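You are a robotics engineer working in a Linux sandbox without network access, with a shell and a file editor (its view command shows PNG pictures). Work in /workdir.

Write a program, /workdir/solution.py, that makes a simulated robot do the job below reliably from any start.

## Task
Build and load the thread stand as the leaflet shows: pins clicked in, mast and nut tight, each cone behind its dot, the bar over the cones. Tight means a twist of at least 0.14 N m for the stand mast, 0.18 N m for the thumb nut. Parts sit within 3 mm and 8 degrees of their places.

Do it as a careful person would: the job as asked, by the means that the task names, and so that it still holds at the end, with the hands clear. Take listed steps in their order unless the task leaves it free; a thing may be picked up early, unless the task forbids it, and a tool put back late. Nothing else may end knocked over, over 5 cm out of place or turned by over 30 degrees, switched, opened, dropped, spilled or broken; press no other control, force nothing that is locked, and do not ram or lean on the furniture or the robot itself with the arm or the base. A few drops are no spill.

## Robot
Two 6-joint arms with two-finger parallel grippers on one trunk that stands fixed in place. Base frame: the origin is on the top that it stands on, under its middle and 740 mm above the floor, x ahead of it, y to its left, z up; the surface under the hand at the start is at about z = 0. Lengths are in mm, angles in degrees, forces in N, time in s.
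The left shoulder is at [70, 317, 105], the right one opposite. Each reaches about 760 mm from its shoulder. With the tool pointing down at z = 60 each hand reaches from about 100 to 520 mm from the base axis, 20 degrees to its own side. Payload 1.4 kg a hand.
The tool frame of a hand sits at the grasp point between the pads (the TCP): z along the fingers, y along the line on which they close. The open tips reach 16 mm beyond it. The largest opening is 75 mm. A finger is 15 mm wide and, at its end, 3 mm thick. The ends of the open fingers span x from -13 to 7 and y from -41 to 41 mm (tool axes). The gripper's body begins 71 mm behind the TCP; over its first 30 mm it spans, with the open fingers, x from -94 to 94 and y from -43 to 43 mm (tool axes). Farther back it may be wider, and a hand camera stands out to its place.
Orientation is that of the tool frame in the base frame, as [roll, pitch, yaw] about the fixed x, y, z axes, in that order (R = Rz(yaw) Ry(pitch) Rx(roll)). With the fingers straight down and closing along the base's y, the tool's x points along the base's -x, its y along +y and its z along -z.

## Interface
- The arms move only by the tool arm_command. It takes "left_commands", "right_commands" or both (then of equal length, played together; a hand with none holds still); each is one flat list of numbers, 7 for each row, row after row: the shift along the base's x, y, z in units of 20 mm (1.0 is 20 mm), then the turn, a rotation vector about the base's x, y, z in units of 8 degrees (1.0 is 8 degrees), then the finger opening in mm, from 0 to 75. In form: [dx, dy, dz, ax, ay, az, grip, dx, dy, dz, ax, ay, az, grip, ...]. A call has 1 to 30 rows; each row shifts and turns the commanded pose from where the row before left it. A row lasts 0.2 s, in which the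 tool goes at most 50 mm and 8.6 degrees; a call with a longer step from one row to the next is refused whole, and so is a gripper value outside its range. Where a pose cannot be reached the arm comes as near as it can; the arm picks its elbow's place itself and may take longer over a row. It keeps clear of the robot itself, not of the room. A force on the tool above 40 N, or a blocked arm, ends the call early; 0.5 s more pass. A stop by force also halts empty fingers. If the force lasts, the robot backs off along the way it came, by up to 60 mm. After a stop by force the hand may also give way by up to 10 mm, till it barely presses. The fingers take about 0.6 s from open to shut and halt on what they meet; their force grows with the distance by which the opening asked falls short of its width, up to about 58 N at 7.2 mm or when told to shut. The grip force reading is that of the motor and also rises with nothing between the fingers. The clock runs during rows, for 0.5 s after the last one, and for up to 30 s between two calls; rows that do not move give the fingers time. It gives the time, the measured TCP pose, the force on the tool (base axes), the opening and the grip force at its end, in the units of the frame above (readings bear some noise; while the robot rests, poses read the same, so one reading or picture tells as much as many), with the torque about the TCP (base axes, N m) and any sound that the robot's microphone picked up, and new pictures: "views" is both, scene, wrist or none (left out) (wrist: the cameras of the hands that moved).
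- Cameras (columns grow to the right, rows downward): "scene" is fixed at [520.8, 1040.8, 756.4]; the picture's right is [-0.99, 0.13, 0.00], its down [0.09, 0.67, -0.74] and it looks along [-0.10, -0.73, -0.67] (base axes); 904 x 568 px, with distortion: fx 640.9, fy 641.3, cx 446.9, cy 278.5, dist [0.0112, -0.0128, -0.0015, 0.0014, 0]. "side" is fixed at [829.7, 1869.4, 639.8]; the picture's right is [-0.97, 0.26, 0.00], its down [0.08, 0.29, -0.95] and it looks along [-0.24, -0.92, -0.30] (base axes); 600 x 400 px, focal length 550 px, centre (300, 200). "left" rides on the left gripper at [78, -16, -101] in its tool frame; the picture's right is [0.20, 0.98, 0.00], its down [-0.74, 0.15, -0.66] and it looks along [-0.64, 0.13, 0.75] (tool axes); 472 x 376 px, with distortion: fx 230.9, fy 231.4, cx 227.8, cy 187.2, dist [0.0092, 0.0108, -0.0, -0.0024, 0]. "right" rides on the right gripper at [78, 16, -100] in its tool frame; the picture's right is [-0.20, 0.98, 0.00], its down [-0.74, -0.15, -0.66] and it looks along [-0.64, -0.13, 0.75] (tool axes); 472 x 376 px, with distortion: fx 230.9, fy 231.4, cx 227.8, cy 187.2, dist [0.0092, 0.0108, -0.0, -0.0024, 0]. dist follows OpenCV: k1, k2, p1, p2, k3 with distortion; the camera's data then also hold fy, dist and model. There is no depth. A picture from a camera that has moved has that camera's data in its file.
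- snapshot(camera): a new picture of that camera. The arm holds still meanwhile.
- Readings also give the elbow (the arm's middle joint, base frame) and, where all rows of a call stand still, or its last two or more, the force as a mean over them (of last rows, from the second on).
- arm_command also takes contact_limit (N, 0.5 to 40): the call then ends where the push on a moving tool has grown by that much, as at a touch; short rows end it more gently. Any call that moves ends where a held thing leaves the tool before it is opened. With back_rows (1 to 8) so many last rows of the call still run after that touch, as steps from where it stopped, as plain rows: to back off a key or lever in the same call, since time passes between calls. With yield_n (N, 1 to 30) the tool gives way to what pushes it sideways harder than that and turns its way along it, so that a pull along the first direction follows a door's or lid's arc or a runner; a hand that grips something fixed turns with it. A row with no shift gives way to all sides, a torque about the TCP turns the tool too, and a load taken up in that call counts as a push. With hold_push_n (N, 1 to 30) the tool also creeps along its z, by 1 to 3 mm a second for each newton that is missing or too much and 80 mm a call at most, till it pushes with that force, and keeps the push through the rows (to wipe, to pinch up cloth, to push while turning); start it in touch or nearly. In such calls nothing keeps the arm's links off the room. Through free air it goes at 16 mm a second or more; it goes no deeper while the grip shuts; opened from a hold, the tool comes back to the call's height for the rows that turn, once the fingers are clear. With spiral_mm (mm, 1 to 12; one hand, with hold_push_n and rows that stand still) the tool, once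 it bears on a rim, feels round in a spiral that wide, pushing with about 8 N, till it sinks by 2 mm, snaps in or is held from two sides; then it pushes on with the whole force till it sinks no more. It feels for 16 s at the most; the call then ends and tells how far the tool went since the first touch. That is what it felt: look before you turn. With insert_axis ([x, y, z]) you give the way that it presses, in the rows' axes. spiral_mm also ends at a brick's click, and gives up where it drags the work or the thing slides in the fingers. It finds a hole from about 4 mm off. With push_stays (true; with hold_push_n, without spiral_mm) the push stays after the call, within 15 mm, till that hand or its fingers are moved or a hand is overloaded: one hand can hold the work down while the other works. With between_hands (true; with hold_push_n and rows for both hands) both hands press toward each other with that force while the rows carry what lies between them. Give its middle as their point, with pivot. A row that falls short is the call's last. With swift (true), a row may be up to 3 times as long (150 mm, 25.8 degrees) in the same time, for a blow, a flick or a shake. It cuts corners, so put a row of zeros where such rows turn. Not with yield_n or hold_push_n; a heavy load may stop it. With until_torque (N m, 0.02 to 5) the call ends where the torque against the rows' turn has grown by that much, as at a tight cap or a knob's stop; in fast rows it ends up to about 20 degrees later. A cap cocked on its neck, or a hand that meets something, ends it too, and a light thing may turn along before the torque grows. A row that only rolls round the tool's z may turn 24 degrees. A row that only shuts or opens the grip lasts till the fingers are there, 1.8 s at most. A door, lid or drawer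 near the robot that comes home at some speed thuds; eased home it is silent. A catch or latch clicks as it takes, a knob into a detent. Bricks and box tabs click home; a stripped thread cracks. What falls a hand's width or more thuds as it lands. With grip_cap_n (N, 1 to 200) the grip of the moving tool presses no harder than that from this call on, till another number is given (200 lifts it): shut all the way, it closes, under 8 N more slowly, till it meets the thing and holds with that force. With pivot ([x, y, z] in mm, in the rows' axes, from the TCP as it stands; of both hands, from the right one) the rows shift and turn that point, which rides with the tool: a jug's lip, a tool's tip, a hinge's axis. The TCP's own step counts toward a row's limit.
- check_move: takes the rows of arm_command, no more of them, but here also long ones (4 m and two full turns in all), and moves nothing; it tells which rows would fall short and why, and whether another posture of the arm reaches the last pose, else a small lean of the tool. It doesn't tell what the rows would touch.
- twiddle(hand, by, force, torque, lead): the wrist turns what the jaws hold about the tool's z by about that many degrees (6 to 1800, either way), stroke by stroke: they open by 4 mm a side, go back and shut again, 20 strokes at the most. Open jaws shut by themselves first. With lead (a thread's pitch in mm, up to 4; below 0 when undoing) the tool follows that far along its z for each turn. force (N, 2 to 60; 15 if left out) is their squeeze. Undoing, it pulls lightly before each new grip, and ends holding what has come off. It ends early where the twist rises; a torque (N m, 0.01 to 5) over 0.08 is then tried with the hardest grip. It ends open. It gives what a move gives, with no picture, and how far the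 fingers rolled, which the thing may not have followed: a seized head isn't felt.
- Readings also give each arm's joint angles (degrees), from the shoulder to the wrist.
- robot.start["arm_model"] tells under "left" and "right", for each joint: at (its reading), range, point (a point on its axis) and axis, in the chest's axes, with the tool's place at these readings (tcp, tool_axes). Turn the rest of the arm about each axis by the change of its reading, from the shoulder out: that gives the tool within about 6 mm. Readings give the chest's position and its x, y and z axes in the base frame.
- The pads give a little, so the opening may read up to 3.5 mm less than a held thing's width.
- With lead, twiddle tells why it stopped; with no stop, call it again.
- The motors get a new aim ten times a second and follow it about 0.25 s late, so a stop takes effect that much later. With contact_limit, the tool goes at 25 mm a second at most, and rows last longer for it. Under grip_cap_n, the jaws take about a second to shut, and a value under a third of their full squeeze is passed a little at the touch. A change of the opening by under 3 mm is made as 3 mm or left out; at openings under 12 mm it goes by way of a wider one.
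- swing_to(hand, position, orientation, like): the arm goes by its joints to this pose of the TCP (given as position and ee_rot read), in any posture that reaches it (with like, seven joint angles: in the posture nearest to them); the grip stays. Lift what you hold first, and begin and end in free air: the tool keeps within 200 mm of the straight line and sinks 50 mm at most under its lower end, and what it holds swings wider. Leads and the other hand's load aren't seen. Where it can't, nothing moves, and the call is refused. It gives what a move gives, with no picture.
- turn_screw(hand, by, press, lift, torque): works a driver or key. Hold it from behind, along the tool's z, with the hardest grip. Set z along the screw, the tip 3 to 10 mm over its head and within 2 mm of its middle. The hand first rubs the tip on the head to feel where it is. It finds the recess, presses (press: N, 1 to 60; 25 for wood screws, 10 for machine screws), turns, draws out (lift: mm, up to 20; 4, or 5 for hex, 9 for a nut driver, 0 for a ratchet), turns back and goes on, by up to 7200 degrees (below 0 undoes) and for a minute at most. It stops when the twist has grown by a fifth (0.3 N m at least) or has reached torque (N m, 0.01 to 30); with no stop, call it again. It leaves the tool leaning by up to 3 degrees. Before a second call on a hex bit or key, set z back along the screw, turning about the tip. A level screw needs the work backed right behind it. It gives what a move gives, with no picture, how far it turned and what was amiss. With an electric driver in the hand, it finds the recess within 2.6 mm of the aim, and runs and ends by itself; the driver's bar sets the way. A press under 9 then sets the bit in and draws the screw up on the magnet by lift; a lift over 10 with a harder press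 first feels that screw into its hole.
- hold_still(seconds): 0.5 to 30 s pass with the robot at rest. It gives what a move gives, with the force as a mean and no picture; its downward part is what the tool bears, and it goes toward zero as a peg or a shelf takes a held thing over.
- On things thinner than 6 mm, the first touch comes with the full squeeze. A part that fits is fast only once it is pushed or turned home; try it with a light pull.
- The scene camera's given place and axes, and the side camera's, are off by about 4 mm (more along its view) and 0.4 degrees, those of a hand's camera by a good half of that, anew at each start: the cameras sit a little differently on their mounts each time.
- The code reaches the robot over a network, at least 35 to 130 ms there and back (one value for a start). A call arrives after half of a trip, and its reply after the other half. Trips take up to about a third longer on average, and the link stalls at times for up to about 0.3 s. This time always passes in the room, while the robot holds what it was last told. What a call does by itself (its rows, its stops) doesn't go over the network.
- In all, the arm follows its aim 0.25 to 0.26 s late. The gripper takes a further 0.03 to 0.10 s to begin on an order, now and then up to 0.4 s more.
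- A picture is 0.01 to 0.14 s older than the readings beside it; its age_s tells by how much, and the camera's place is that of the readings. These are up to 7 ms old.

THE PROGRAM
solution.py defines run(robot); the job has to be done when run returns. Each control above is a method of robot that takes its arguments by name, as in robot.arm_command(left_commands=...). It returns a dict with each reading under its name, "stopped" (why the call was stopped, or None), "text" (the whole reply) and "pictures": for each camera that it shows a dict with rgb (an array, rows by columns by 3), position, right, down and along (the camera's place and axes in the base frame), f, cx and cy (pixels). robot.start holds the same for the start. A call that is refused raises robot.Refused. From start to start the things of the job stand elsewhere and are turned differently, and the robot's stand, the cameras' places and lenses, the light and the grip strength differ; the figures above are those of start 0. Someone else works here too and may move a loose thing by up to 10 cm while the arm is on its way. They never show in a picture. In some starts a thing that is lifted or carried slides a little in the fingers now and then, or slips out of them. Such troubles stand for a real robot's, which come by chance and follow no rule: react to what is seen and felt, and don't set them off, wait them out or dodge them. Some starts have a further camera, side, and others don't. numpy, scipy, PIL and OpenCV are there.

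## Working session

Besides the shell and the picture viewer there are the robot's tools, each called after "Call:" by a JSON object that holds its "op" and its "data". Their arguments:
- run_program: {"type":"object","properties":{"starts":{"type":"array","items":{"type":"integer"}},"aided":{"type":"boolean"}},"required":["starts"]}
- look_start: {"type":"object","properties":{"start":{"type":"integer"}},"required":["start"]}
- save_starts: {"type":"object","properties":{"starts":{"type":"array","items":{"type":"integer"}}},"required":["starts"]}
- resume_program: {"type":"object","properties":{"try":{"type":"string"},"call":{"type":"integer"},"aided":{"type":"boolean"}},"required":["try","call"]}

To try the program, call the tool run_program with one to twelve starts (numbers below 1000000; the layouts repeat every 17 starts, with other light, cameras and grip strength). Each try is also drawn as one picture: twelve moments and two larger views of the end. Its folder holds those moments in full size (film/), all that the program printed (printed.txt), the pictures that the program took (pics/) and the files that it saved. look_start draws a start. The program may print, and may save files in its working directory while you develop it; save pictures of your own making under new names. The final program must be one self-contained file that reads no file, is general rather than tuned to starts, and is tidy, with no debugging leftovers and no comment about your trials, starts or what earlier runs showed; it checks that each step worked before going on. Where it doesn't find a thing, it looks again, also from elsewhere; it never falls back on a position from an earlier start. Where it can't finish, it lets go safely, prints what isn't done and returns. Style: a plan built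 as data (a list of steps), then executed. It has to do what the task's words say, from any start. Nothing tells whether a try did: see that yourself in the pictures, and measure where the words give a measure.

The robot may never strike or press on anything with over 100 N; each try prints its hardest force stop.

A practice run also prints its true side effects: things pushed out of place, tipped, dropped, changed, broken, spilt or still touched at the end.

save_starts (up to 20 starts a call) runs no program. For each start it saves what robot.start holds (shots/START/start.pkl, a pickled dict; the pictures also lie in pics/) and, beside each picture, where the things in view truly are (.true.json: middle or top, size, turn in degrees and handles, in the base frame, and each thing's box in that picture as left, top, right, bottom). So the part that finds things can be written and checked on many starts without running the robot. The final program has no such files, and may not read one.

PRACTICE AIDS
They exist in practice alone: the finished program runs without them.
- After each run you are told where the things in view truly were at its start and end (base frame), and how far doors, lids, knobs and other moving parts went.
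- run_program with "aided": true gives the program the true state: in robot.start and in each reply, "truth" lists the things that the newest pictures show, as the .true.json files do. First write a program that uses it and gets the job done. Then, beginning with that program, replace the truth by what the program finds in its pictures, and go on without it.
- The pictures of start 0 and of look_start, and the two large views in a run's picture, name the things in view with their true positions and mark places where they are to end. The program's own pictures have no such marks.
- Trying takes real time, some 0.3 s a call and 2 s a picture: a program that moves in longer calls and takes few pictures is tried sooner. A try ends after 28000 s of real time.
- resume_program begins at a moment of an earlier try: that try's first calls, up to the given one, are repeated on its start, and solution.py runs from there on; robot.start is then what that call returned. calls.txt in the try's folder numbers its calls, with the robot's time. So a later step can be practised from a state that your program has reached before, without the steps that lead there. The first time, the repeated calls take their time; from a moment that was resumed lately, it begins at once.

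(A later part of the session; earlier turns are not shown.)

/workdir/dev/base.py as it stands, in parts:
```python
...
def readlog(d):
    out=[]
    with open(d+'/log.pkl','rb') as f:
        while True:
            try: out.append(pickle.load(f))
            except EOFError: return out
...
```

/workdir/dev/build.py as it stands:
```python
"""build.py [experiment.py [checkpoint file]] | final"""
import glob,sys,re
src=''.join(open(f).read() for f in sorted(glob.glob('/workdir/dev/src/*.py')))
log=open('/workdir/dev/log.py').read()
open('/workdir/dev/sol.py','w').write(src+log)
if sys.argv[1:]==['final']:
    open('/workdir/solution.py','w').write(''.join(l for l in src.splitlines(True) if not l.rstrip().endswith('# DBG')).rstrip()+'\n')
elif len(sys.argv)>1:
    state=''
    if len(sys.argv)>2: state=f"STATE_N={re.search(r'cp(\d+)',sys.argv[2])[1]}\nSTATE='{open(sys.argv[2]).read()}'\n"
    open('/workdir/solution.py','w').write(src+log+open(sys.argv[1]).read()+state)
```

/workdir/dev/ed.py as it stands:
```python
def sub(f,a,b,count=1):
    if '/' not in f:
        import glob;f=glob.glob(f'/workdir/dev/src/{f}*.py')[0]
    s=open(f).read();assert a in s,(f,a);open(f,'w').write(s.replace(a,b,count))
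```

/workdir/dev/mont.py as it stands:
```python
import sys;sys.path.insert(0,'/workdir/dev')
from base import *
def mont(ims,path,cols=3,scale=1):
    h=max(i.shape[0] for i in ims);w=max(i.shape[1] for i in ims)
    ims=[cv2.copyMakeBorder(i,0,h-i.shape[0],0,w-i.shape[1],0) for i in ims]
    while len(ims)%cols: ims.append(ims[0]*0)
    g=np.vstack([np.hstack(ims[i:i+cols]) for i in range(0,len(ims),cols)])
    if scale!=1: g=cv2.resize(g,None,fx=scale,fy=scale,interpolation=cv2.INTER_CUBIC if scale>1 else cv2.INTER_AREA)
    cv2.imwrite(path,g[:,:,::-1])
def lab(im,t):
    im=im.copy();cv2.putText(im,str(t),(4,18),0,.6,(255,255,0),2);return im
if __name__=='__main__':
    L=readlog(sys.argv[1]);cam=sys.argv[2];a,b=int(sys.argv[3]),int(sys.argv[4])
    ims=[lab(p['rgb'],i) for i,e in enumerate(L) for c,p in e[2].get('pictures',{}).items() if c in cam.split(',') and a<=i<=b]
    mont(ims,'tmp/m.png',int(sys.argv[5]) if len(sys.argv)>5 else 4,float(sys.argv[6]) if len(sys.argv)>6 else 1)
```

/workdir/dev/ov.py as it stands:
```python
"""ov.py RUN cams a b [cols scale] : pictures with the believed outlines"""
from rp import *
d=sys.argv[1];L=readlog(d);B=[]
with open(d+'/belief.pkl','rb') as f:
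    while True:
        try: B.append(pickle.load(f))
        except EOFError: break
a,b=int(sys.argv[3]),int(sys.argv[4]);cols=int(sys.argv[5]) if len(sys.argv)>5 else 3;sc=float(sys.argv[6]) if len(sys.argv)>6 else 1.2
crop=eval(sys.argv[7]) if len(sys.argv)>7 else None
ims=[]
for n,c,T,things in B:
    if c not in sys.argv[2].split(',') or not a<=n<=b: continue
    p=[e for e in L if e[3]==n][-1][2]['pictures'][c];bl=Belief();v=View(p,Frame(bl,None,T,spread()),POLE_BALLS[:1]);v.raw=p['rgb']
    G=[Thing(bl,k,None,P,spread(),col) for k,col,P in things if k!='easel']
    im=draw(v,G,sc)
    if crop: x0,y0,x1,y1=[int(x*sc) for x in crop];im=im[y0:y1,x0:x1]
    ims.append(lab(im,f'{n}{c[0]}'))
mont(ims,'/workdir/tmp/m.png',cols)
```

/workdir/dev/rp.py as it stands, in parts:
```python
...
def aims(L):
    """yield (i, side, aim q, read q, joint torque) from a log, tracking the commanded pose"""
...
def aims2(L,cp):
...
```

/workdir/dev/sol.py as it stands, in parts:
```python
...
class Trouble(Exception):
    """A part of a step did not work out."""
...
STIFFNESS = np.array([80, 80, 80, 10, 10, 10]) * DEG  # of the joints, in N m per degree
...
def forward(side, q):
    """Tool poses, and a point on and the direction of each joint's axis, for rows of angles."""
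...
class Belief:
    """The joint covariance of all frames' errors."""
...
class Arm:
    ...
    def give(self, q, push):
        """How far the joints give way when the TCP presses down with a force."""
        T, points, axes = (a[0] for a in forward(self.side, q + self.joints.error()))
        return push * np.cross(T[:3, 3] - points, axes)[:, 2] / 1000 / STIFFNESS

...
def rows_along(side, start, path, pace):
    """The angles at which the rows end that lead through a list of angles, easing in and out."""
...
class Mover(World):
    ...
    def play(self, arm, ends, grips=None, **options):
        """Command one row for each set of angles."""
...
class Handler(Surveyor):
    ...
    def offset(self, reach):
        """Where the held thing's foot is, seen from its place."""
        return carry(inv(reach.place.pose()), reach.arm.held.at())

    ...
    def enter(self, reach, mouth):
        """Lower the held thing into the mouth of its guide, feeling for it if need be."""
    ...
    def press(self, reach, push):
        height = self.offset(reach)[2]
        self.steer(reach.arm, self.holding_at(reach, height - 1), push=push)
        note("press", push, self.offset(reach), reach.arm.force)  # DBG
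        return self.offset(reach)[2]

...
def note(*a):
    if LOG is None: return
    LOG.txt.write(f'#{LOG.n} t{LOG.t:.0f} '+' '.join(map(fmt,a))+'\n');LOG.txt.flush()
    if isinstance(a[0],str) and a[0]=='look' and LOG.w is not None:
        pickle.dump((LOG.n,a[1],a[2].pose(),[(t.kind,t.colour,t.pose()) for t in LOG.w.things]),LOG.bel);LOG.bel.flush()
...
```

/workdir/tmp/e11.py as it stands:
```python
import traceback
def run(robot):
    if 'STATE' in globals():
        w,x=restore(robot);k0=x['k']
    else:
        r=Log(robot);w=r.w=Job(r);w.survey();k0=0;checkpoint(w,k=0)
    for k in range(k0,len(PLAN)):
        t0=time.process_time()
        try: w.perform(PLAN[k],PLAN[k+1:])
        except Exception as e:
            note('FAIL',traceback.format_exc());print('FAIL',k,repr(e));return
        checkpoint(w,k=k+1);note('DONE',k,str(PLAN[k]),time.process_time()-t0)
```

```bash
cd /workdir && cat > tmp/t25.py <<'E'
import sys;sys.path.insert(0,'/workdir/dev')
from rp import *
L=readlog('runs/015_start1')
for i,s,aim,q,tau in aims(L):
    n=L[i][3]
    if 145<=n<=156 or 175<=n<=185 or 207<=n<=213:
        print(n,s,'K(aim-q)',(aim-q)*STIFFNESS,'tau',tau,'aim',forward(s,aim)[0][0][:3,3],'tcp',L[i][2][s+'_position'],L[i][2][s+'_gripper_force'])
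print([e for e in L if e[3]==148][0][2]['text'])
print([e for e in L if e[3]==148][0][2].keys())
E
OMP_NUM_THREADS=1 python3 tmp/t25.py; python3 dev/ov.py runs/015_start1 left,right 141 212 4 1.0
```

```text
145 left K(aim-q) [-0.32 -0.38  0.04 -0.02 -0.09 -0.05] tau [ 0.15 -1.06 -2.27 -1.86 -0.07  0.09] aim [438.85  31.02  81.27] tcp [438.1, 30.8, 79.2] 56.1
146 left K(aim-q) [-0.13  2.39 -1.06  0.24 -0.07 -0.03] tau [ 0.1  -0.27  0.44  0.65 -0.04  0.01] aim [434.54  32.48  67.87] tcp [437.7, 30.7, 77.9] 55.7
147 left K(aim-q) [-0.06  4.27  0.91  0.25 -0.07  0.08] tau [-0.06 -2.42 -0.98  0.46 -0.03 -0.03] aim [427.66  35.92  50.23] tcp [437.4, 30.5, 76.9] 56.4
148 left K(aim-q) [-0.26  6.24  3.24  0.28 -0.07  0.03] tau [ 0.27 -5.29 -2.52  0.56 -0.2  -0.01] aim [420.62  43.46  30.31] tcp [437.9, 31.4, 74.6] 55.9
149 left K(aim-q) [ 0.17  8.15  5.22  0.34 -0.06 -0.05] tau [-0.2  -8.08 -5.03 -0.29 -0.08  0.06] aim [409.34  46.09  13.85] tcp [436.1, 29.4, 73.9] 56.5
150 left K(aim-q) [-0.28 11.71  5.76  0.52 -0.04  0.08] tau [ -0.06 -10.86  -6.46  -0.28  -0.08  -0.04] aim [401.57  56.74  -7.9 ] tcp [436.5, 32.0, 70.5] 55.6
151 left K(aim-q) [-0.06 13.39  8.12  0.49 -0.01  0.08] tau [ -0.18 -13.25  -8.73  -1.11  -0.03  -0.02] aim [390.65  62.99 -27.14] tcp [435.7, 32.0, 65.1] 55.7
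152 left K(aim-q) [-0.03  1.29  2.18 -0.29 -0.06  0.02] tau [-0.41 -1.96 -0.93  0.32  0.22 -0.07] aim [436.9   29.05  62.57] tcp [437.6, 29.8, 76.5] 55.4
153 left K(aim-q) [ 0.11 -0.08 -0.09 -0.02 -0.01  0.02] tau [ 0.11 -0.52 -1.22 -0.98 -0.03  0.04] aim [437.84  28.7   78.43] tcp [437.7, 30.0, 77.6] 56.4
154 left K(aim-q) [ 0.11 -0.07 -0.13 -0.02 -0.01  0.02] tau [ 0.19 -0.27 -0.56 -0.42 -0.12  0.03] aim [437.84  28.7   78.43] tcp [437.7, 30.0, 77.5] 0.0
155 left K(aim-q) [ 0.22  1.49 -1.52  0.12 -0.    0.02] tau [ 0.1   0.82  1.65  1.56 -0.01 -0.02] aim [437.99  29.66 139.05] tcp [438.1, 31.3, 142.6] 0.1
175 right K(aim-q) [-0.11 -1.07  0.79 -0.08  0.07 -0.03] tau [ 0.61 -0.76 -1.8  -1.58 -0.24 -0.09] aim [443.5  -43.95  82.92] tcp [442.2, -42.4, 79.5] 56.3
176 right K(aim-q) [-0.21  0.91  0.22  0.11  0.01 -0.06] tau [ 0.23 -0.93 -1.02 -0.59 -0.07 -0.  ] aim [439.46 -45.73  72.56] tcp [441.5, -42.4, 78.4] 55.6
177 right K(aim-q) [-0.3   4.16  1.57  0.14  0.09 -0.  ] tau [ 0.18 -3.1  -1.87 -0.08 -0.09 -0.02] aim [434.4  -51.    49.75] tcp [441.1, -42.6, 77.3] 56.2
178 right K(aim-q) [-0.44  6.41  3.87  0.14  0.04 -0.04] tau [ 0.39 -6.67 -4.03 -0.33  0.05 -0.03] aim [427.08 -56.59  29.02] tcp [441.2, -43.1, 75.3] 56.0
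179 right K(aim-q) [-0.04  7.86  5.16  0.22  0.1  -0.05] tau [ 0.27 -8.68 -5.86 -0.94 -0.03 -0.08] aim [419.29 -60.06  17.75] tcp [440.4, -43.2, 74.9] 56.3
180 right K(aim-q) [-0.53 12.21  4.86  0.31  0.03 -0.06] tau [  0.31 -10.57  -5.75   0.43  -0.04   0.06] aim [413.41 -66.2   -4.99] tcp [439.5, -44.2, 72.9] 55.9
181 right K(aim-q) [-0.42 12.93  7.61  0.2   0.04 -0.07] tau [  0.25 -12.85  -7.63  -0.32  -0.03  -0.01] aim [404.68 -71.3  -20.73] tcp [438.6, -44.5, 67.3] 56.1
182 right K(aim-q) [-0.37  0.6   0.44 -0.11  0.02 -0.04] tau [ 0.04 -1.24 -0.91 -0.07 -0.11  0.04] aim [443.22 -43.56  72.51] tcp [440.8, -42.1, 77.1] 56.3
183 right K(aim-q) [-0.09 -0.41 -0.38  0.03  0.04 -0.04] tau [ 0.53  1.12  1.76  1.34 -0.26  0.17] aim [442.85 -43.36  80.88] tcp [441.7, -42.6, 77.4] 56.0
184 right K(aim-q) [-0.18 -0.36 -0.43  0.03  0.03 -0.06] tau [-0.07  0.69  1.02  0.71  0.01  0.07] aim [442.85 -43.36  80.88] tcp [441.3, -42.2, 77.5] 0.0
185 right K(aim-q) [-0.3   1.4  -1.61  0.16  0.03 -0.05] tau [ 0.5   0.92  1.44  1.4  -0.18  0.17] aim [444.21 -43.65 140.76] tcp [443.2, -41.5, 143.8] 0.0
207 right K(aim-q) [-0.78  0.79  0.3  -0.04 -0.1  -0.11] tau [ 0.05 -0.52 -0.46 -0.15  0.    0.02] aim [ 441.39 -161.69   71.19] tcp [441.1, -158.9, 75.8] 56.3
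208 right K(aim-q) [-0.43  1.71  0.34  0.57 -0.06 -0.06] tau [ 0.02 -1.05 -0.54 -0.1   0.01  0.  ] aim [ 429.81 -165.27   56.2 ] tcp [441.1, -159.5, 75.1] 56.2
209 right K(aim-q) [-0.64  3.65  3.53  1.25 -0.07 -0.06] tau [-0.21 -3.62 -3.5  -1.43  0.11  0.02] aim [ 401.83 -174.94   22.52] tcp [439.5, -158.3, 73.7] 56.4
210 right K(aim-q) [-0.9   6.07  5.25  2.28 -0.11 -0.12] tau [ 0.03 -5.83 -6.12 -2.48 -0.01  0.01] aim [ 368.51 -188.83   -8.33] tcp [437.7, -160.0, 70.2] 55.7
211 right K(aim-q) [-0.72  7.97  7.23  3.16 -0.08 -0.1 ] tau [-0.19 -7.26 -6.51 -2.63  0.11 -0.04] aim [ 333.1  -201.96  -33.79] tcp [435.1, -161.7, 62.7] 55.8
212 right K(aim-q) [-0.81 11.4  10.79  3.91 -0.09 -0.1 ] tau [ -0.03 -11.98 -10.81  -4.3    0.05  -0.05] aim [ 291.55 -216.75  -58.04] tcp [434.1, -160.9, 61.3] 56.3
t: 303.1
left_position: [437.9, 31.4, 74.6]
left_ee_rot: [-177.8, 15.6, 149.6]
left_force: [-3.2, 1.7, 12.1]
left_torque: [-0.05, -0.01, -0.05]
left_finger_gap: 10.4
left_gripper_force: 55.9
left_joint angles: [34.6, 39.8, 0.0, 61.8, 62.7, 88.9, 4.0]
left_elbow: [214.9, 193.0, 307.9]
right_position: [318.5, -230.4, 255.0]
right_ee_rot: [-178.0, 37.7, -154.0]
right_force: [1.2, 2.3, 2.0]
right_torque: [-0.03, 0.03, -0.06]
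right_finger_gap: 40.0
right_gripper_force: 0.1
right_joint angles: [13.1, -19.1, 0.0, 95.0, 66.8, 84.1, -10.3]
right_elbow: [-5.0, -315.1, 354.2]
left joints allow a turn about the tool's z of: [120.0, -110.0]
chest position: [0.0, -0.0, 105.0]
chest axes: [[1.0, 0.0, 0.0002], [0.0, 1.0, 0.0], [-0.0002, 0.0, 1.0]]
heard: snap
dict_keys(['stopped', 'text', 't', 'left_position', 'left_ee_rot', 'left_force', 'left_torque', 'left_finger_gap', 'left_gripper_force', 'left_joint angles', 'left_elbow', 'right_position', 'right_ee_rot', 'right_force', 'right_torque', 'right_finger_gap', 'right_gripper_force', 'right_joint angles', 'right_elbow', "left joints allow a turn about the tool's z of", 'chest position', 'chest axes', 'heard', 'pictures'])
```

View /workdir/tmp/m.png

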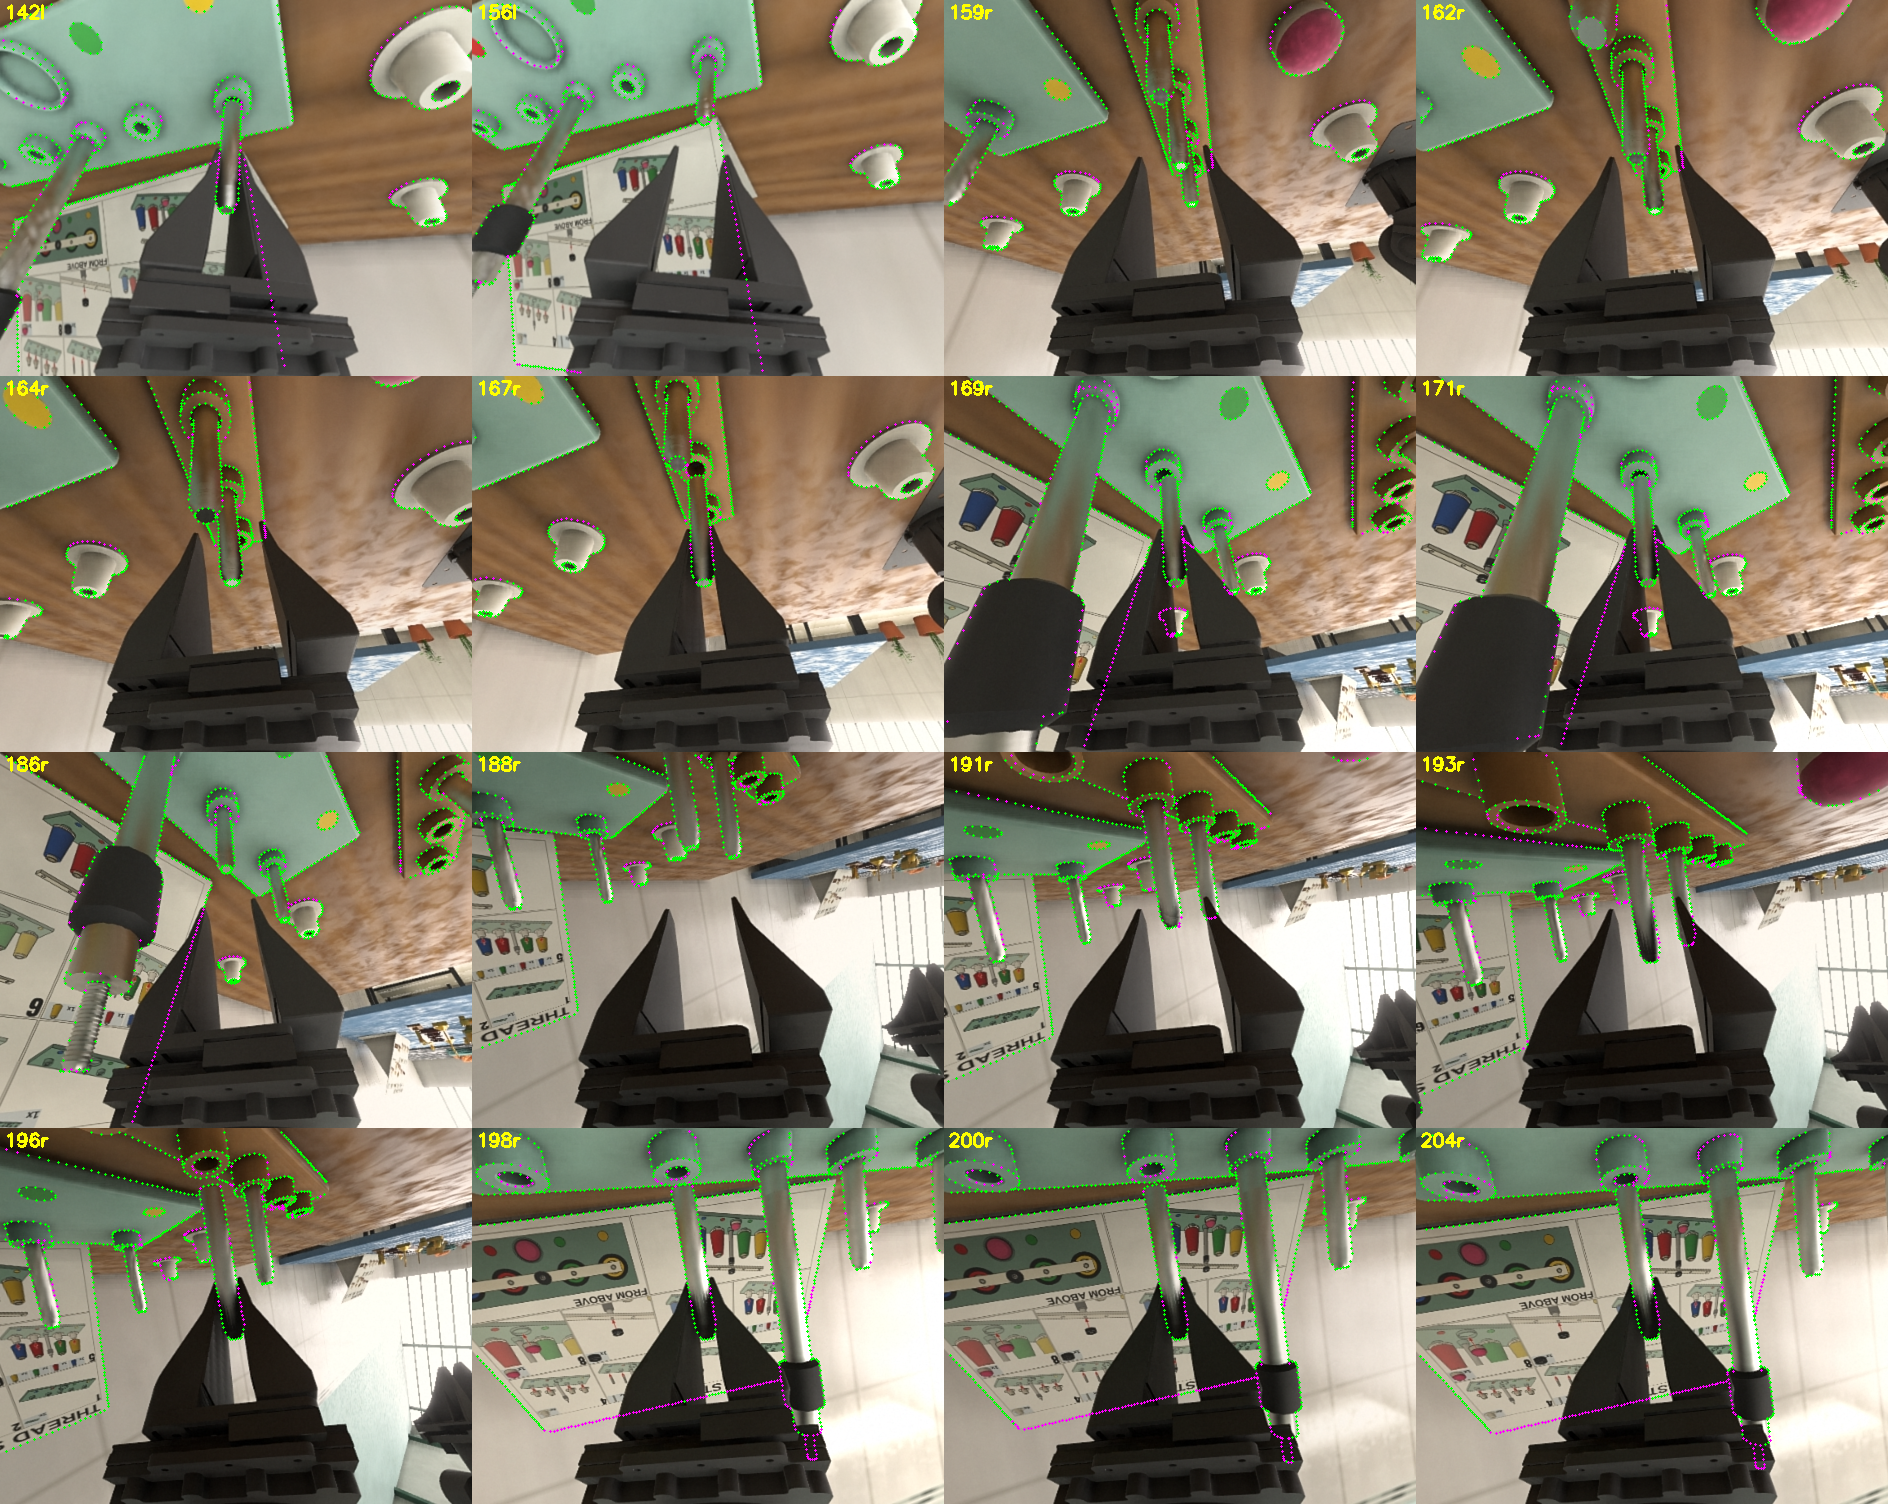

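```bash
cd /workdir && python3 - <<'E'
import sys;sys.path.insert(0,'dev')
from ed import sub
sub('85','''        for push in (8, 14, 20, 26, 31):
            self.press(reach, push)
        self.press(reach, 0)
''','''        arm, rest = reach.arm, reach.arm.aim
        for _ in range(12):
            if "snap" in self.sounds or arm.force[2] > 30:
                break
            self.play(arm, arm.aim + np.outer((0.5, 1), arm.give(arm.q, 3)))
            note("click", arm.force, self.offset(reach))  # DBG
        self.play(arm, rows_along(arm.side, arm.aim, [rest], 20))
        if "snap" not in self.sounds:
            raise Trouble(f"the {arm.held.name} did not click")
''')
sub('50','''        if "left_position" in reply:
''','''        self.sounds += str(reply.get("heard", ""))
        if "left_position" in reply:
''')
sub('50','''        self.robot, self.belief, start = robot, Belief(), robot.start
''','''        self.robot, self.belief, self.sounds, start = robot, Belief(), "", robot.start
''')
sub('90','''        self.enter(reach, step.mouth)
''','''        self.sounds = ""
        self.enter(reach, step.mouth)
''')
E
sed -i "s/w,x=restore(robot);k0=x\['k'\]/w,x=restore(robot);k0=x['k'];w.sounds=''/" tmp/e11.py
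python3 dev/build.py tmp/e11.py runs/015_start1/cp186.txt; cat dev/ed.py
```

```text
def sub(f,a,b,count=1):
    if '/' not in f:
        import glob;f=glob.glob(f'/workdir/dev/src/{f}*.py')[0]
    s=open(f).read();assert a in s,(f,a);open(f,'w').write(s.replace(a,b,count))
```

Call:
{"op": "resume_program", "data": {"try": "015_start1", "call": 186}}

```text
start 1: the program ran to its end; ended at 661 s after 213 calls; force stops 0; side effects: cone thread3 is still touched; picture: runs/016_start1/film.png
truly, at the start (base frame, mm): cone holder middle [459.0, 161.0, 20.0], turned -58.0 degrees; overlock cone middle [429.0, -355.0, 54.0], turned -110.0 degrees; cone holder middle [169.0, -30.0, 20.0], turned 58.0 degrees; overlock cone middle [328.0, -342.0, 54.0], turned -10.0 degrees; cone holder middle [642.0, 208.0, 20.0], turned 44.0 degrees; overlock cone middle [526.0, -469.0, 54.0], turned -69.0 degrees; cone holder middle [149.0, 177.0, 20.0], turned -143.0 degrees; overlock cone middle [329.0, -438.0, 54.0], turned -106.0 degrees; guide bar middle [187.0, -247.0, 5.0], turned -92.0 degrees; pin cushion middle [201.0, 67.0, 17.0], turned 5.0 degrees; spool pin middle [308.0, 161.0, 51.0], turned -98.0 degrees; spool pin middle [301.0, 113.0, 51.0], turned -98.0 degrees; spool pin middle [295.0, 66.0, 51.0], turned -98.0 degrees; spool pin middle [289.0, 18.0, 51.0], turned -98.0 degrees; stand mast middle [281.0, -37.0, 103.0], turned -98.0 degrees; thumb nut middle [282.0, -126.0, 9.0], turned -72.0 degrees
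truly, at the end (base frame, mm): cone holder middle [438.0, 35.0, 50.0], turned -78.0 degrees; overlock cone middle [429.0, -355.0, 54.0], turned -110.0 degrees; cone holder middle [438.0, -236.0, 50.0], turned 8.0 degrees; overlock cone middle [436.0, -40.0, 88.0], turned 10.0 degrees; cone holder middle [438.0, -41.0, 50.0], turned -19.0 degrees; overlock cone middle [532.0, -471.0, 54.0], turned -69.0 degrees; cone holder middle [438.0, -158.0, 50.0], turned -150.0 degrees; overlock cone middle [329.0, -438.0, 54.0], turned -106.0 degrees; guide bar middle [187.0, -247.0, 5.0], turned -92.0 degrees; pin cushion middle [201.0, 67.0, 17.0], turned 5.0 degrees; spool pin middle [438.0, 35.0, 57.0], turned -112.0 degrees; spool pin middle [438.0, -235.0, 57.0], turned -140.0 degrees; spool pin middle [438.0, -158.0, 57.0], turned -131.0 degrees; stand mast middle [438.0, -100.0, 123.0], turned -120.0 degrees; thumb nut middle [282.0, -126.0, 9.0], turned -72.0 degrees; thread stand leaflet middle [635.0, -175.0, 133.0], turned -83.0 degrees
FAIL 10 Trouble('the right arm was stopped: stopped in row 4 (right hand): the held thing left the tool; the commanded pose is now the measured one')
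```

```bash
cd /workdir && ls runs | tail -3 && grep -v -e look -e settle -e inhand runs/016_start1/notes.txt | cut -c1-200 | head -120
```

```text
014_start1
015_start1
016_start1
#186 t0 CARRY pin 1.13 right 55.00 60 20 P[439.37 -159.82 15.93][-0.02 0.02 -0.09]
#194 t365 closed pin 10.80 P[-0.49 0.74 60.52][-64.54 111.34 33.52]
#202 t374 probe [0.00 0.00 0.00] [-0.13 -0.74 3.15] [0.24 0.47 -6.15] [0.40 0.90 1.40]
#204 t376 press 3 [0.26 -1.14 0.30] [-1.50 0.10 1.70]
#205 t377 click [0.40 0.20 5.30] [-0.50 -0.96 -0.40]
#206 t378 click [0.60 -0.30 8.60] [-1.39 -1.34 -1.01]
#207 t380 click [2.00 0.60 10.40] [-3.28 -1.23 -2.52]
#208 t380 click [0.70 1.00 12.20] [-3.76 -2.70 -3.51]
#209 t382 click [1.40 0.00 15.10] [-5.89 -2.35 -6.02]
#210 t382   REPLY arm_command None ['heard: snap']
#210 t382 click [4.40 1.30 17.00] [-7.76 -2.40 -9.33]
#215 t389 MOUNTED pin P[18.03 -57.98 15.52][0.15 0.19 -40.00] (41, np.float64(0.9512195121951219))
#215 t389 CHECKPOINT 215
#215 t389 DONE 3 the pin at -58 mm along the row 3.35
#215 t389 CARRY pin 4.28 right 15.00 60 10 P[439.92 -236.47 15.97][-0.01 0.02 -0.02]
#223 t401 closed pin 10.40 P[0.53 1.14 59.88][-83.33 143.93 11.02]
#231 t413 probe [0.00 0.00 0.00] [0.20 0.22 0.87] [1.04 0.31 -8.54] [0.10 -1.30 1.90]
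#233 t415 press 3 [0.24 -0.04 1.89] [2.00 1.30 1.40]
#234 t416 click [4.80 1.40 5.70] [0.17 0.06 0.57]
#235 t417 click [0.00 0.10 5.10] [-0.11 -0.17 0.10]
#236 t418 click [1.10 0.20 9.10] [-0.42 -0.21 -0.26]
#237 t419 click [-0.90 -0.60 11.00] [-0.68 -0.85 -0.74]
#238 t420 click [1.70 -0.30 15.70] [-0.68 -1.01 -1.00]
#239 t421   REPLY arm_command None ['heard: snap']
#239 t421 click [-1.00 0.00 15.70] [-1.37 -0.05 -2.26]
#244 t427 MOUNTED pin P[18.08 -135.06 16.01][0.01 0.18 -50.00] (48, np.float64(0.875))
#244 t427 CHECKPOINT 244
#244 t427 DONE 4 the pin at -135 mm along the row 3.80
#244 t427 CARRY holder 6.14 left 15.00 350 330 P[439.67 33.94 29.61][-0.02 0.02 -0.04]
#252 t440 closed holder 32.80 P[-1.23 1.56 22.73][14.79 164.69 -1.78]
#261 t452 probe [0.00 0.00 0.00] [-0.52 -0.04 3.26] [-1.01 0.11 -7.40] [5.10 -3.00 1.40]
#263 t456 press 3 [-0.88 -0.04 0.60] [-2.10 2.00 0.90]
#267 t460 MOUNTED holder P[17.70 135.08 29.87][-0.02 -0.27 -20.00] (66, np.float64(0.9848484848484849))
#267 t460 CHECKPOINT 267
#267 t460 DONE 5 the holder at 135 mm along the row 3.58
#267 t460 CARRY holder 2.67 left 35.00 350 290 P[439.53 -43.19 29.63][-0.02 0.02 -0.04]
#282 t478 closed holder 33.10 P[-2.87 1.81 20.64][12.65 145.31 -3.89]
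#292 t492 probe [0.00 0.00 0.00] [0.37 -0.63 6.52] [-0.21 -0.79 -6.41] [3.40 -3.00 1.10]
#294 t496 press 3 [-1.22 -0.21 21.44] [-5.70 9.70 -0.80]
#298 t500 MOUNTED holder P[17.84 57.91 51.16][0.09 -0.05 -60.00] (78, np.float64(0.07692307692307693))
#298 t500 CHECKPOINT 298
#298 t500 DONE 6 the holder at 58 mm along the row 3.52
#298 t500 CARRY holder 1.71 right 35.00 80 70 P[439.22 -158.98 29.68][-0.02 0.03 0.07]
#309 t517 closed holder 30.20 P[0.11 2.23 26.50][-96.27 114.74 30.46]
#317 t529 probe [0.00 0.00 0.00] [0.70 -0.05 2.25] [1.28 1.77 -5.84] [3.20 -0.50 1.10]
#319 t532 press 3 [0.64 2.87 23.36] [-7.10 -6.00 -0.50]
#323 t536 MOUNTED holder P[17.90 -57.92 53.45][-0.01 -0.02 -10.00] (85, np.float64(0.08235294117647059))
#323 t536 CHECKPOINT 323
#323 t536 DONE 7 the holder at -58 mm along the row 3.45
#323 t536 CARRY holder 6.22 right 15.00 60 10 P[439.27 -236.17 29.70][-0.02 0.03 0.02]
#331 t547 closed holder 31.00 P[-0.22 0.07 25.63][-83.39 144.38 10.73]
#340 t560 probe [0.00 0.00 0.00] [0.69 -0.57 2.22] [0.26 -0.08 -7.95] [2.90 0.80 1.80]
#342 t563 press 3 [-0.29 0.27 -0.25] [-1.40 -0.70 6.20]
#346 t567 MOUNTED holder P[18.18 -135.46 29.95][0.16 -0.04 -50.00] (65, np.float64(1.0))
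#346 t567 CHECKPOINT 346
#346 t567 DONE 8 the holder at -135 mm along the row 2.49
#346 t567 CARRY green cone 3.30 right 45.00 350 300 P[335.41 258.28 0.00][0.00 -0.00 122.99]
#354 t592 closed green cone 44.60 P[-1.61 0.30 81.67][11.70 134.49 -4.81]
#361 t605 press 3 [-2.95 0.92 0.88] [-3.10 -6.20 1.70]
#365 t610 CARRY green cone 3.40 left 35.00 280 300 P[439.16 -42.56 33.64][-0.02 0.03 0.12]
#375 t626 closed green cone 44.60 P[0.35 0.89 79.97][96.45 115.60 -30.34]
#383 t637 probe [0.00 0.00 0.00] [0.13 -0.04 5.50] [-0.31 -0.53 -6.76] [6.60 -4.20 2.70]
#385 t640 press 3 [-1.88 0.47 0.73] [0.80 1.20 1.00]
#389 t645 MOUNTED green cone P[17.76 58.08 33.13][-0.29 -0.41 20.00] (66, np.float64(0.9090909090909091))
#389 t645 CHECKPOINT 389
#389 t645 DONE 9 the cone at 58 mm along the row 18.02
#389 t645 CARRY red cone 2.76 right 30.00 340 70 P[439.53 -158.69 33.69][-0.02 0.03 0.10]
#398 t659 closed red cone 44.30 P[-0.07 -1.01 82.42][26.36 147.59 -7.24]
#399 t661   REPLY arm_command stopped in row 4 (right hand): the held thing left the tool; the commanded pose is now the measured one ['stopped in row 4 (right hand): the held thing left the tool; the
#399 t661 FAIL Traceback (most recent call last):
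  File "solution.py", line 2012, in run
    try: w.perform(PLAN[k],PLAN[k+1:])
         ~~~~~~~~~^^^^^^^^^^^^^^^^^^^^
  File "solution.py", line 1953, in perform
    self.take(carry.thing, carry.take)
    ~~~~~~~~~^^^^^^^^^^^^^^^^^^^^^^^^^
  File "solution.py", line 1703, in take
    self.steer(arm, shifted(arm.tool.pose(), LIFT * UP), push=0)
    ~~~~~~~~~~^^^^^^^^^^^^^^^^^^^^^^^^^^^^^^^^^^^^^^^^^^^^^^^^^^
  File "solution.py", line 1352, in steer
    return self.follow(arm, self.line(arm, T), pace, **options)
           ~~~~~~~~~~~^^^^^^^^^^^^^^^^^^^^^^^^^^^^^^^^^^^^^^^^^
  File "solution.py", line 1329, in follow
    raise Trouble(f"the {arm.side} arm was stopped: {reply['stopped']}")
<run_path>.Trouble: the right arm was stopped: stopped in row 4 (right hand): the held thing left the tool; the commanded pose is now the measured one
```

View /workdir/runs/016_start1/film.png

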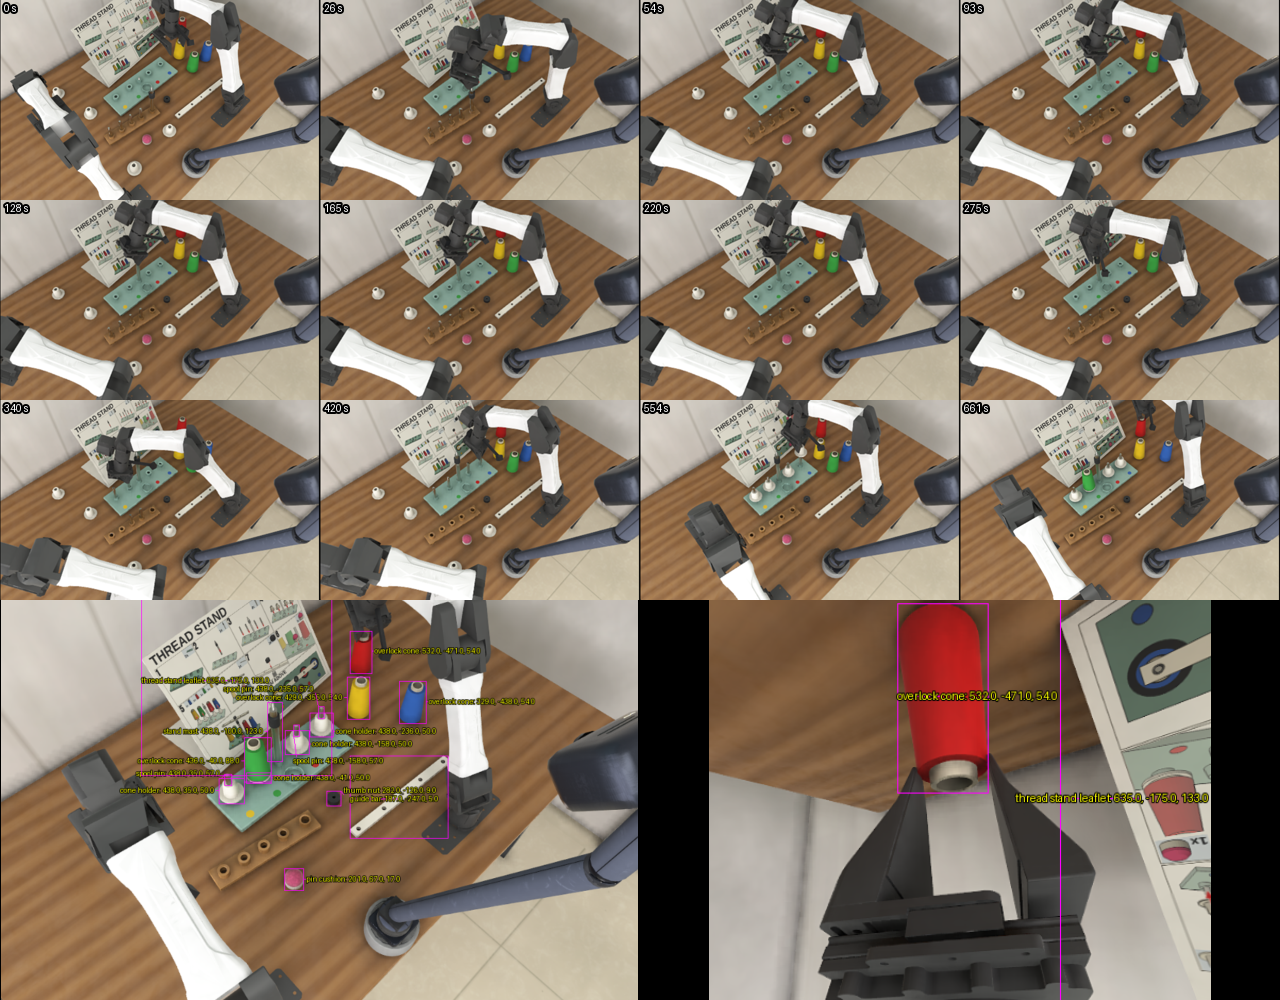

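```bash
cd /workdir && cat dev/vt.py | head -40; awk -F'[# ]' '$2>=267 && $2<=323' runs/016_start1/notes.txt | grep -v look | cut -c1-150; cat > tmp/t25.py <<'E'
import sys;sys.path.insert(0,'/workdir/dev')
from rp import *
L=readlog('runs/016_start1')
for i,s,aim,q,tau in aims2(L,'runs/015_start1/cp186.txt'):
    n=L[i][3]
    if 291<=n<=297 or 317<=n<=321 or n>=396:
        print(n,s,'q',q,'aim-q',(aim-q),'tau',tau,'F',L[i][2][s+'_force'],L[i][2][s+'_finger_gap'],L[i][2][s+'_gripper_force'])
E
OMP_NUM_THREADS=1 python3 tmp/t25.py
```

```text
import sys;sys.path.insert(0,'/workdir/dev')
import json,glob,pickle,time
from sol import *
from base import readlog
from mont import mont,lab
np.set_printoptions(precision=2,suppress=True,linewidth=170)
KIND={'cone holder':'holder','overlock cone':'cone','guide bar':'bar','pin cushion':'cushion','spool pin':'pin','stand mast':'mast','thumb nut':'nut'}
def truth(n):
    out=[]
    for f in glob.glob(f'/workdir/shots/{n}/pics/*.true.json'):
        for t in json.load(open(f))['things']:
            if not any(o['name']==t['name'] and norm(np.array(o['centre'])-t['centre'])<3 for o in out): out.append(t)
    return out
class H:
    def __init__(s,b,side,start):
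        s.side=side;s.joints=Joints(b,side,s.rd(start));s.take(start)
        s.tool=Frame(b,s.joints,pose(),spread(3,3,3,3))
        s.mount=Frame(b,s.tool,inv(s.joints.pose())@camera_pose(start['pictures'][side]),spread(2,3.5,.25,.25))
    def rd(s,r): return inverse(s.side,pose(r[s.side+'_position'],Rotation.from_euler('xyz',r[s.side+'_ee_rot'],degrees=True).as_matrix()))[0]
    def take(s,r):
        s.q=s.rd(r);s.gap=r[s.side+'_finger_gap'];s.joints.update(s.q)
    def balls(s):
        T,p,a=forward(s.side,s.q);hb=hand_balls(s.side,s.gap)
        return np.vstack([np.c_[carry(s.tool.pose(),hb[:,:3]),hb[:,3]],link_balls(p,a,s.side)[0],foot_balls(s.side)])
def draw(view,things,scale=3,others=None,im=None):
    if im is None: im=cv2.resize(view.raw,None,fx=scale,fy=scale,interpolation=cv2.INTER_CUBIC)
    for t in things:
        e=Edges(view,[t],[o for o in (others or things) if o.shape])
        if not len(e): continue
        uv=view.project(e.points());_,off,w=e.search(2)
        for p,o,ww in zip(uv,off,w):
            c=(0,255,0) if abs(o)<1.1 and ww>.3 else (255,0,255)
            cv2.circle(im,tuple(((p+.5)*scale-.5).round().astype(int).tolist()),1,c,-1)
    return im
def mkview(pic,name,hands,fixed):
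    if name in hands:
        h=hands[name];o=hands['left' if name=='right' else 'right']
        v=View(pic,h.mount,np.vstack([o.balls(),POLE_BALLS]))
        v.cover([carry(h.tool.pose(),p) for p in hand_outlines(name,h.gap)])
    else:
#267 t460 MOUNTED holder P[17.70 135.08 29.87][-0.02 -0.27 -20.00] (66, np.float64(0.9848484848484849))
#267 t460 CHECKPOINT 267
#267 t460 DONE 5 the holder at 135 mm along the row 3.58
#267 t460 CARRY holder 2.67 left 35.00 350 290 P[439.53 -43.19 29.63][-0.02 0.02 -0.04]
#269 t465   settle [-3.58 1.62 -0.92] 0.49
#270 t466   settle [-0.70 -0.19 4.20] 0.57
#275 t470   settle [1.70 0.40 1.55] 0.20
#276 t471   settle [1.15 0.38 -2.05] 0.11
#277 t472   settle [-2.21 -0.68 -4.53] 0.82
#278 t473   settle [-0.62 2.15 -3.41] 0.53
#279 t474   settle [-0.93 -1.10 -2.99] 0.41
#280 t475   settle [-0.15 1.30 -2.09] 0.22
#282 t478 closed holder 33.10 P[-2.87 1.81 20.64][12.65 145.31 -3.89]
#284 t479 inhand P[9.07 -0.04 18.55][-12.78 -145.69 3.88] (77, np.float64(0.8051948051948052))
#286 t484 inhand P[9.11 -0.04 18.48][-12.74 -145.76 3.87] (77, np.float64(0.6883116883116883))
#288 t486 inhand P[9.12 -0.05 18.46][-12.74 -145.81 3.89] (77, np.float64(0.5974025974025974))
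#292 t492 probe [0.00 0.00 0.00] [0.37 -0.63 6.52] [-0.21 -0.79 -6.41] [3.40 -3.00 1.10]
#294 t496 press 3 [-1.22 -0.21 21.44] [-5.70 9.70 -0.80]
#298 t500 MOUNTED holder P[17.84 57.91 51.16][0.09 -0.05 -60.00] (78, np.float64(0.07692307692307693))
#298 t500 CHECKPOINT 298
#298 t500 DONE 6 the holder at 58 mm along the row 3.52
#298 t500 CARRY holder 1.71 right 35.00 80 70 P[439.22 -158.98 29.68][-0.02 0.03 0.07]
#301 t510   settle [-0.84 0.56 -0.76] 0.84
#305 t512   settle [-1.06 -1.17 -0.80] 0.07
#306 t514   settle [0.63 1.05 3.06] 0.19
#307 t514   settle [-0.43 2.73 3.53] 0.59
#308 t515   settle [0.42 0.50 1.92] 0.12
#309 t517 closed holder 30.20 P[0.11 2.23 26.50][-96.27 114.74 30.46]
#311 t518 inhand P[16.98 0.30 19.89][96.32 -114.97 -30.40] (81, np.float64(0.9259259259259259))
#313 t524 inhand P[16.97 0.30 19.88][96.23 -114.85 -30.51] (85, np.float64(0.3176470588235294))
#315 t526 inhand P[16.93 0.30 19.92][96.16 -114.76 -30.58] (83, np.float64(0.26506024096385544))
#317 t529 probe [0.00 0.00 0.00] [0.70 -0.05 2.25] [1.28 1.77 -5.84] [3.20 -0.50 1.10]
#319 t532 press 3 [0.64 2.87 23.36] [-7.10 -6.00 -0.50]
#323 t536 MOUNTED holder P[17.90 -57.92 53.45][-0.01 -0.02 -10.00] (85, np.float64(0.08235294117647059))
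#323 t536 CHECKPOINT 323
#323 t536 DONE 7 the holder at -58 mm along the row 3.45
#323 t536 CARRY holder 6.22 right 15.00 60 10 P[439.27 -236.17 29.70][-0.02 0.03 0.02]
291 left q [ 38.5   33.97  62.8   51.57  70.79 -27.54] aim-q [ 0.17 -0.92  0.9  -0.8   0.07  0.05] tau [-0.02 -0.17 -0.87 -0.84 -0.   -0.07] F [2.7, -2.4, 0.6] 33.1 27.0
292 left q [ 38.53  34.01  65.62  49.11  70.73 -27.56] aim-q [ 0.15 -1.23  1.25 -1.24  0.14  0.09] tau [-0.03 -0.41 -1.24 -1.05  0.01 -0.09] F [3.4, -3.0, 1.1] 33.1 27.0
293 left q [ 37.88  33.    77.39  37.06  68.76 -27.67] aim-q [ 0.55  2.41  1.95 -2.45  1.8  -0.11] tau [-1.   -3.58 -1.66 -0.21 -0.45  0.03] F [-2.1, 4.8, 6.3] 33.1 26.7
294 left q [ 37.73  34.05  75.08  39.78  68.34 -28.45] aim-q [0.94 1.77 0.3  1.59 3.13 0.96] tau [-1.39 -1.5   0.67  0.22 -0.75 -0.33] F [-5.7, 9.7, -0.8] 33.1 26.7
295 left q [ 37.53  33.94  75.14  39.8   67.63 -29.25] aim-q [ 0.11 -0.07  0.11 -0.2   0.53  0.59] tau [-0.04  0.92  2.53  1.5  -0.44  0.07] F [-6.9, 6.6, -3.2] 33.1 26.7
296 left q [ 37.38  33.88  75.23  39.7   67.55 -29.26] aim-q [ 0.26 -0.01  0.02 -0.09  0.61  0.6 ] tau [-0.35  0.37  0.29  0.09  0.15 -0.06] F [0.3, 0.7, -0.8] 47.2 0.1
297 left q [ 37.23  33.99  63.18  51.86  67.59 -29.3 ] aim-q [-0.    0.68 -0.89  0.67 -0.24 -0.23] tau [ 0.7   1.    1.63  1.15 -0.17  0.15] F [-4.2, 1.9, -2.4] 47.2 0.1
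317 right q [ 13.93  16.    90.57  51.77  60.99 -52.66] aim-q [ 0.03 -0.3   0.52  0.    0.43 -0.24] tau [-0.66 -0.36 -1.03 -0.72  0.18 -0.12] F [3.2, -0.5, 1.1] 29.5 26.4
318 right q [ 12.9   16.19 100.37  40.37  58.01 -52.45] aim-q [ 0.86  2.76  1.8  -1.58  3.01 -1.02] tau [-1.83 -4.87 -3.19 -0.31 -0.48  0.02] F [-1.8, -5.7, 12.4] 29.5 26.4
319 right q [ 12.81  17.11  98.62  42.98  57.87 -54.02] aim-q [ 1.09  1.56 -0.31  2.26  4.24  0.51] tau [-1.05 -0.69  1.35  0.8  -1.18  0.02] F [-7.1, -6.0, -0.5] 29.5 26.5
320 right q [ 12.68  17.    98.73  42.74  57.28 -53.99] aim-q [ 0.01 -0.03  0.15  0.11  0.5  -0.12] tau [-0.7  -0.78 -1.39 -0.79 -0.04 -0.11] F [3.2, -0.7, 1.8] 29.5 26.6
321 right q [ 12.64  16.95  98.82  42.62  57.32 -53.99] aim-q [ 0.06  0.01  0.06  0.22  0.46 -0.12] tau [-0.31 -0.59 -1.05 -0.59  0.03 -0.11] F [2.3, 0.0, 1.4] 47.5 0.0
396 right q [-19.35  33.34  73.34  43.97  90.9   -2.14] aim-q [-0.19 -1.32  1.44 -0.96 -0.36 -0.01] tau [ 0.01 -0.92 -1.97 -1.44 -0.02  0.  ] F [5.6, -2.0, 1.8] 69.8 0.0
398 right q [-19.41  33.04  73.99  43.32  90.91  -2.1 ] aim-q [-0.12 -1.02  0.79 -0.31 -0.36 -0.05] tau [ 0.31 -0.25 -0.94 -0.79 -0.08  0.04] F [3.4, -0.5, 0.4] 44.3 21.8
399 right q [-19.34  33.28  66.7   50.56  90.9   -2.13] aim-q [-0.21  0.12 -0.27  0.34 -0.25  0.01] tau [-0.5   0.7   0.84  0.46  0.15 -0.04] F [-1.9, -0.4, -1.6] 39.2 22.1
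```

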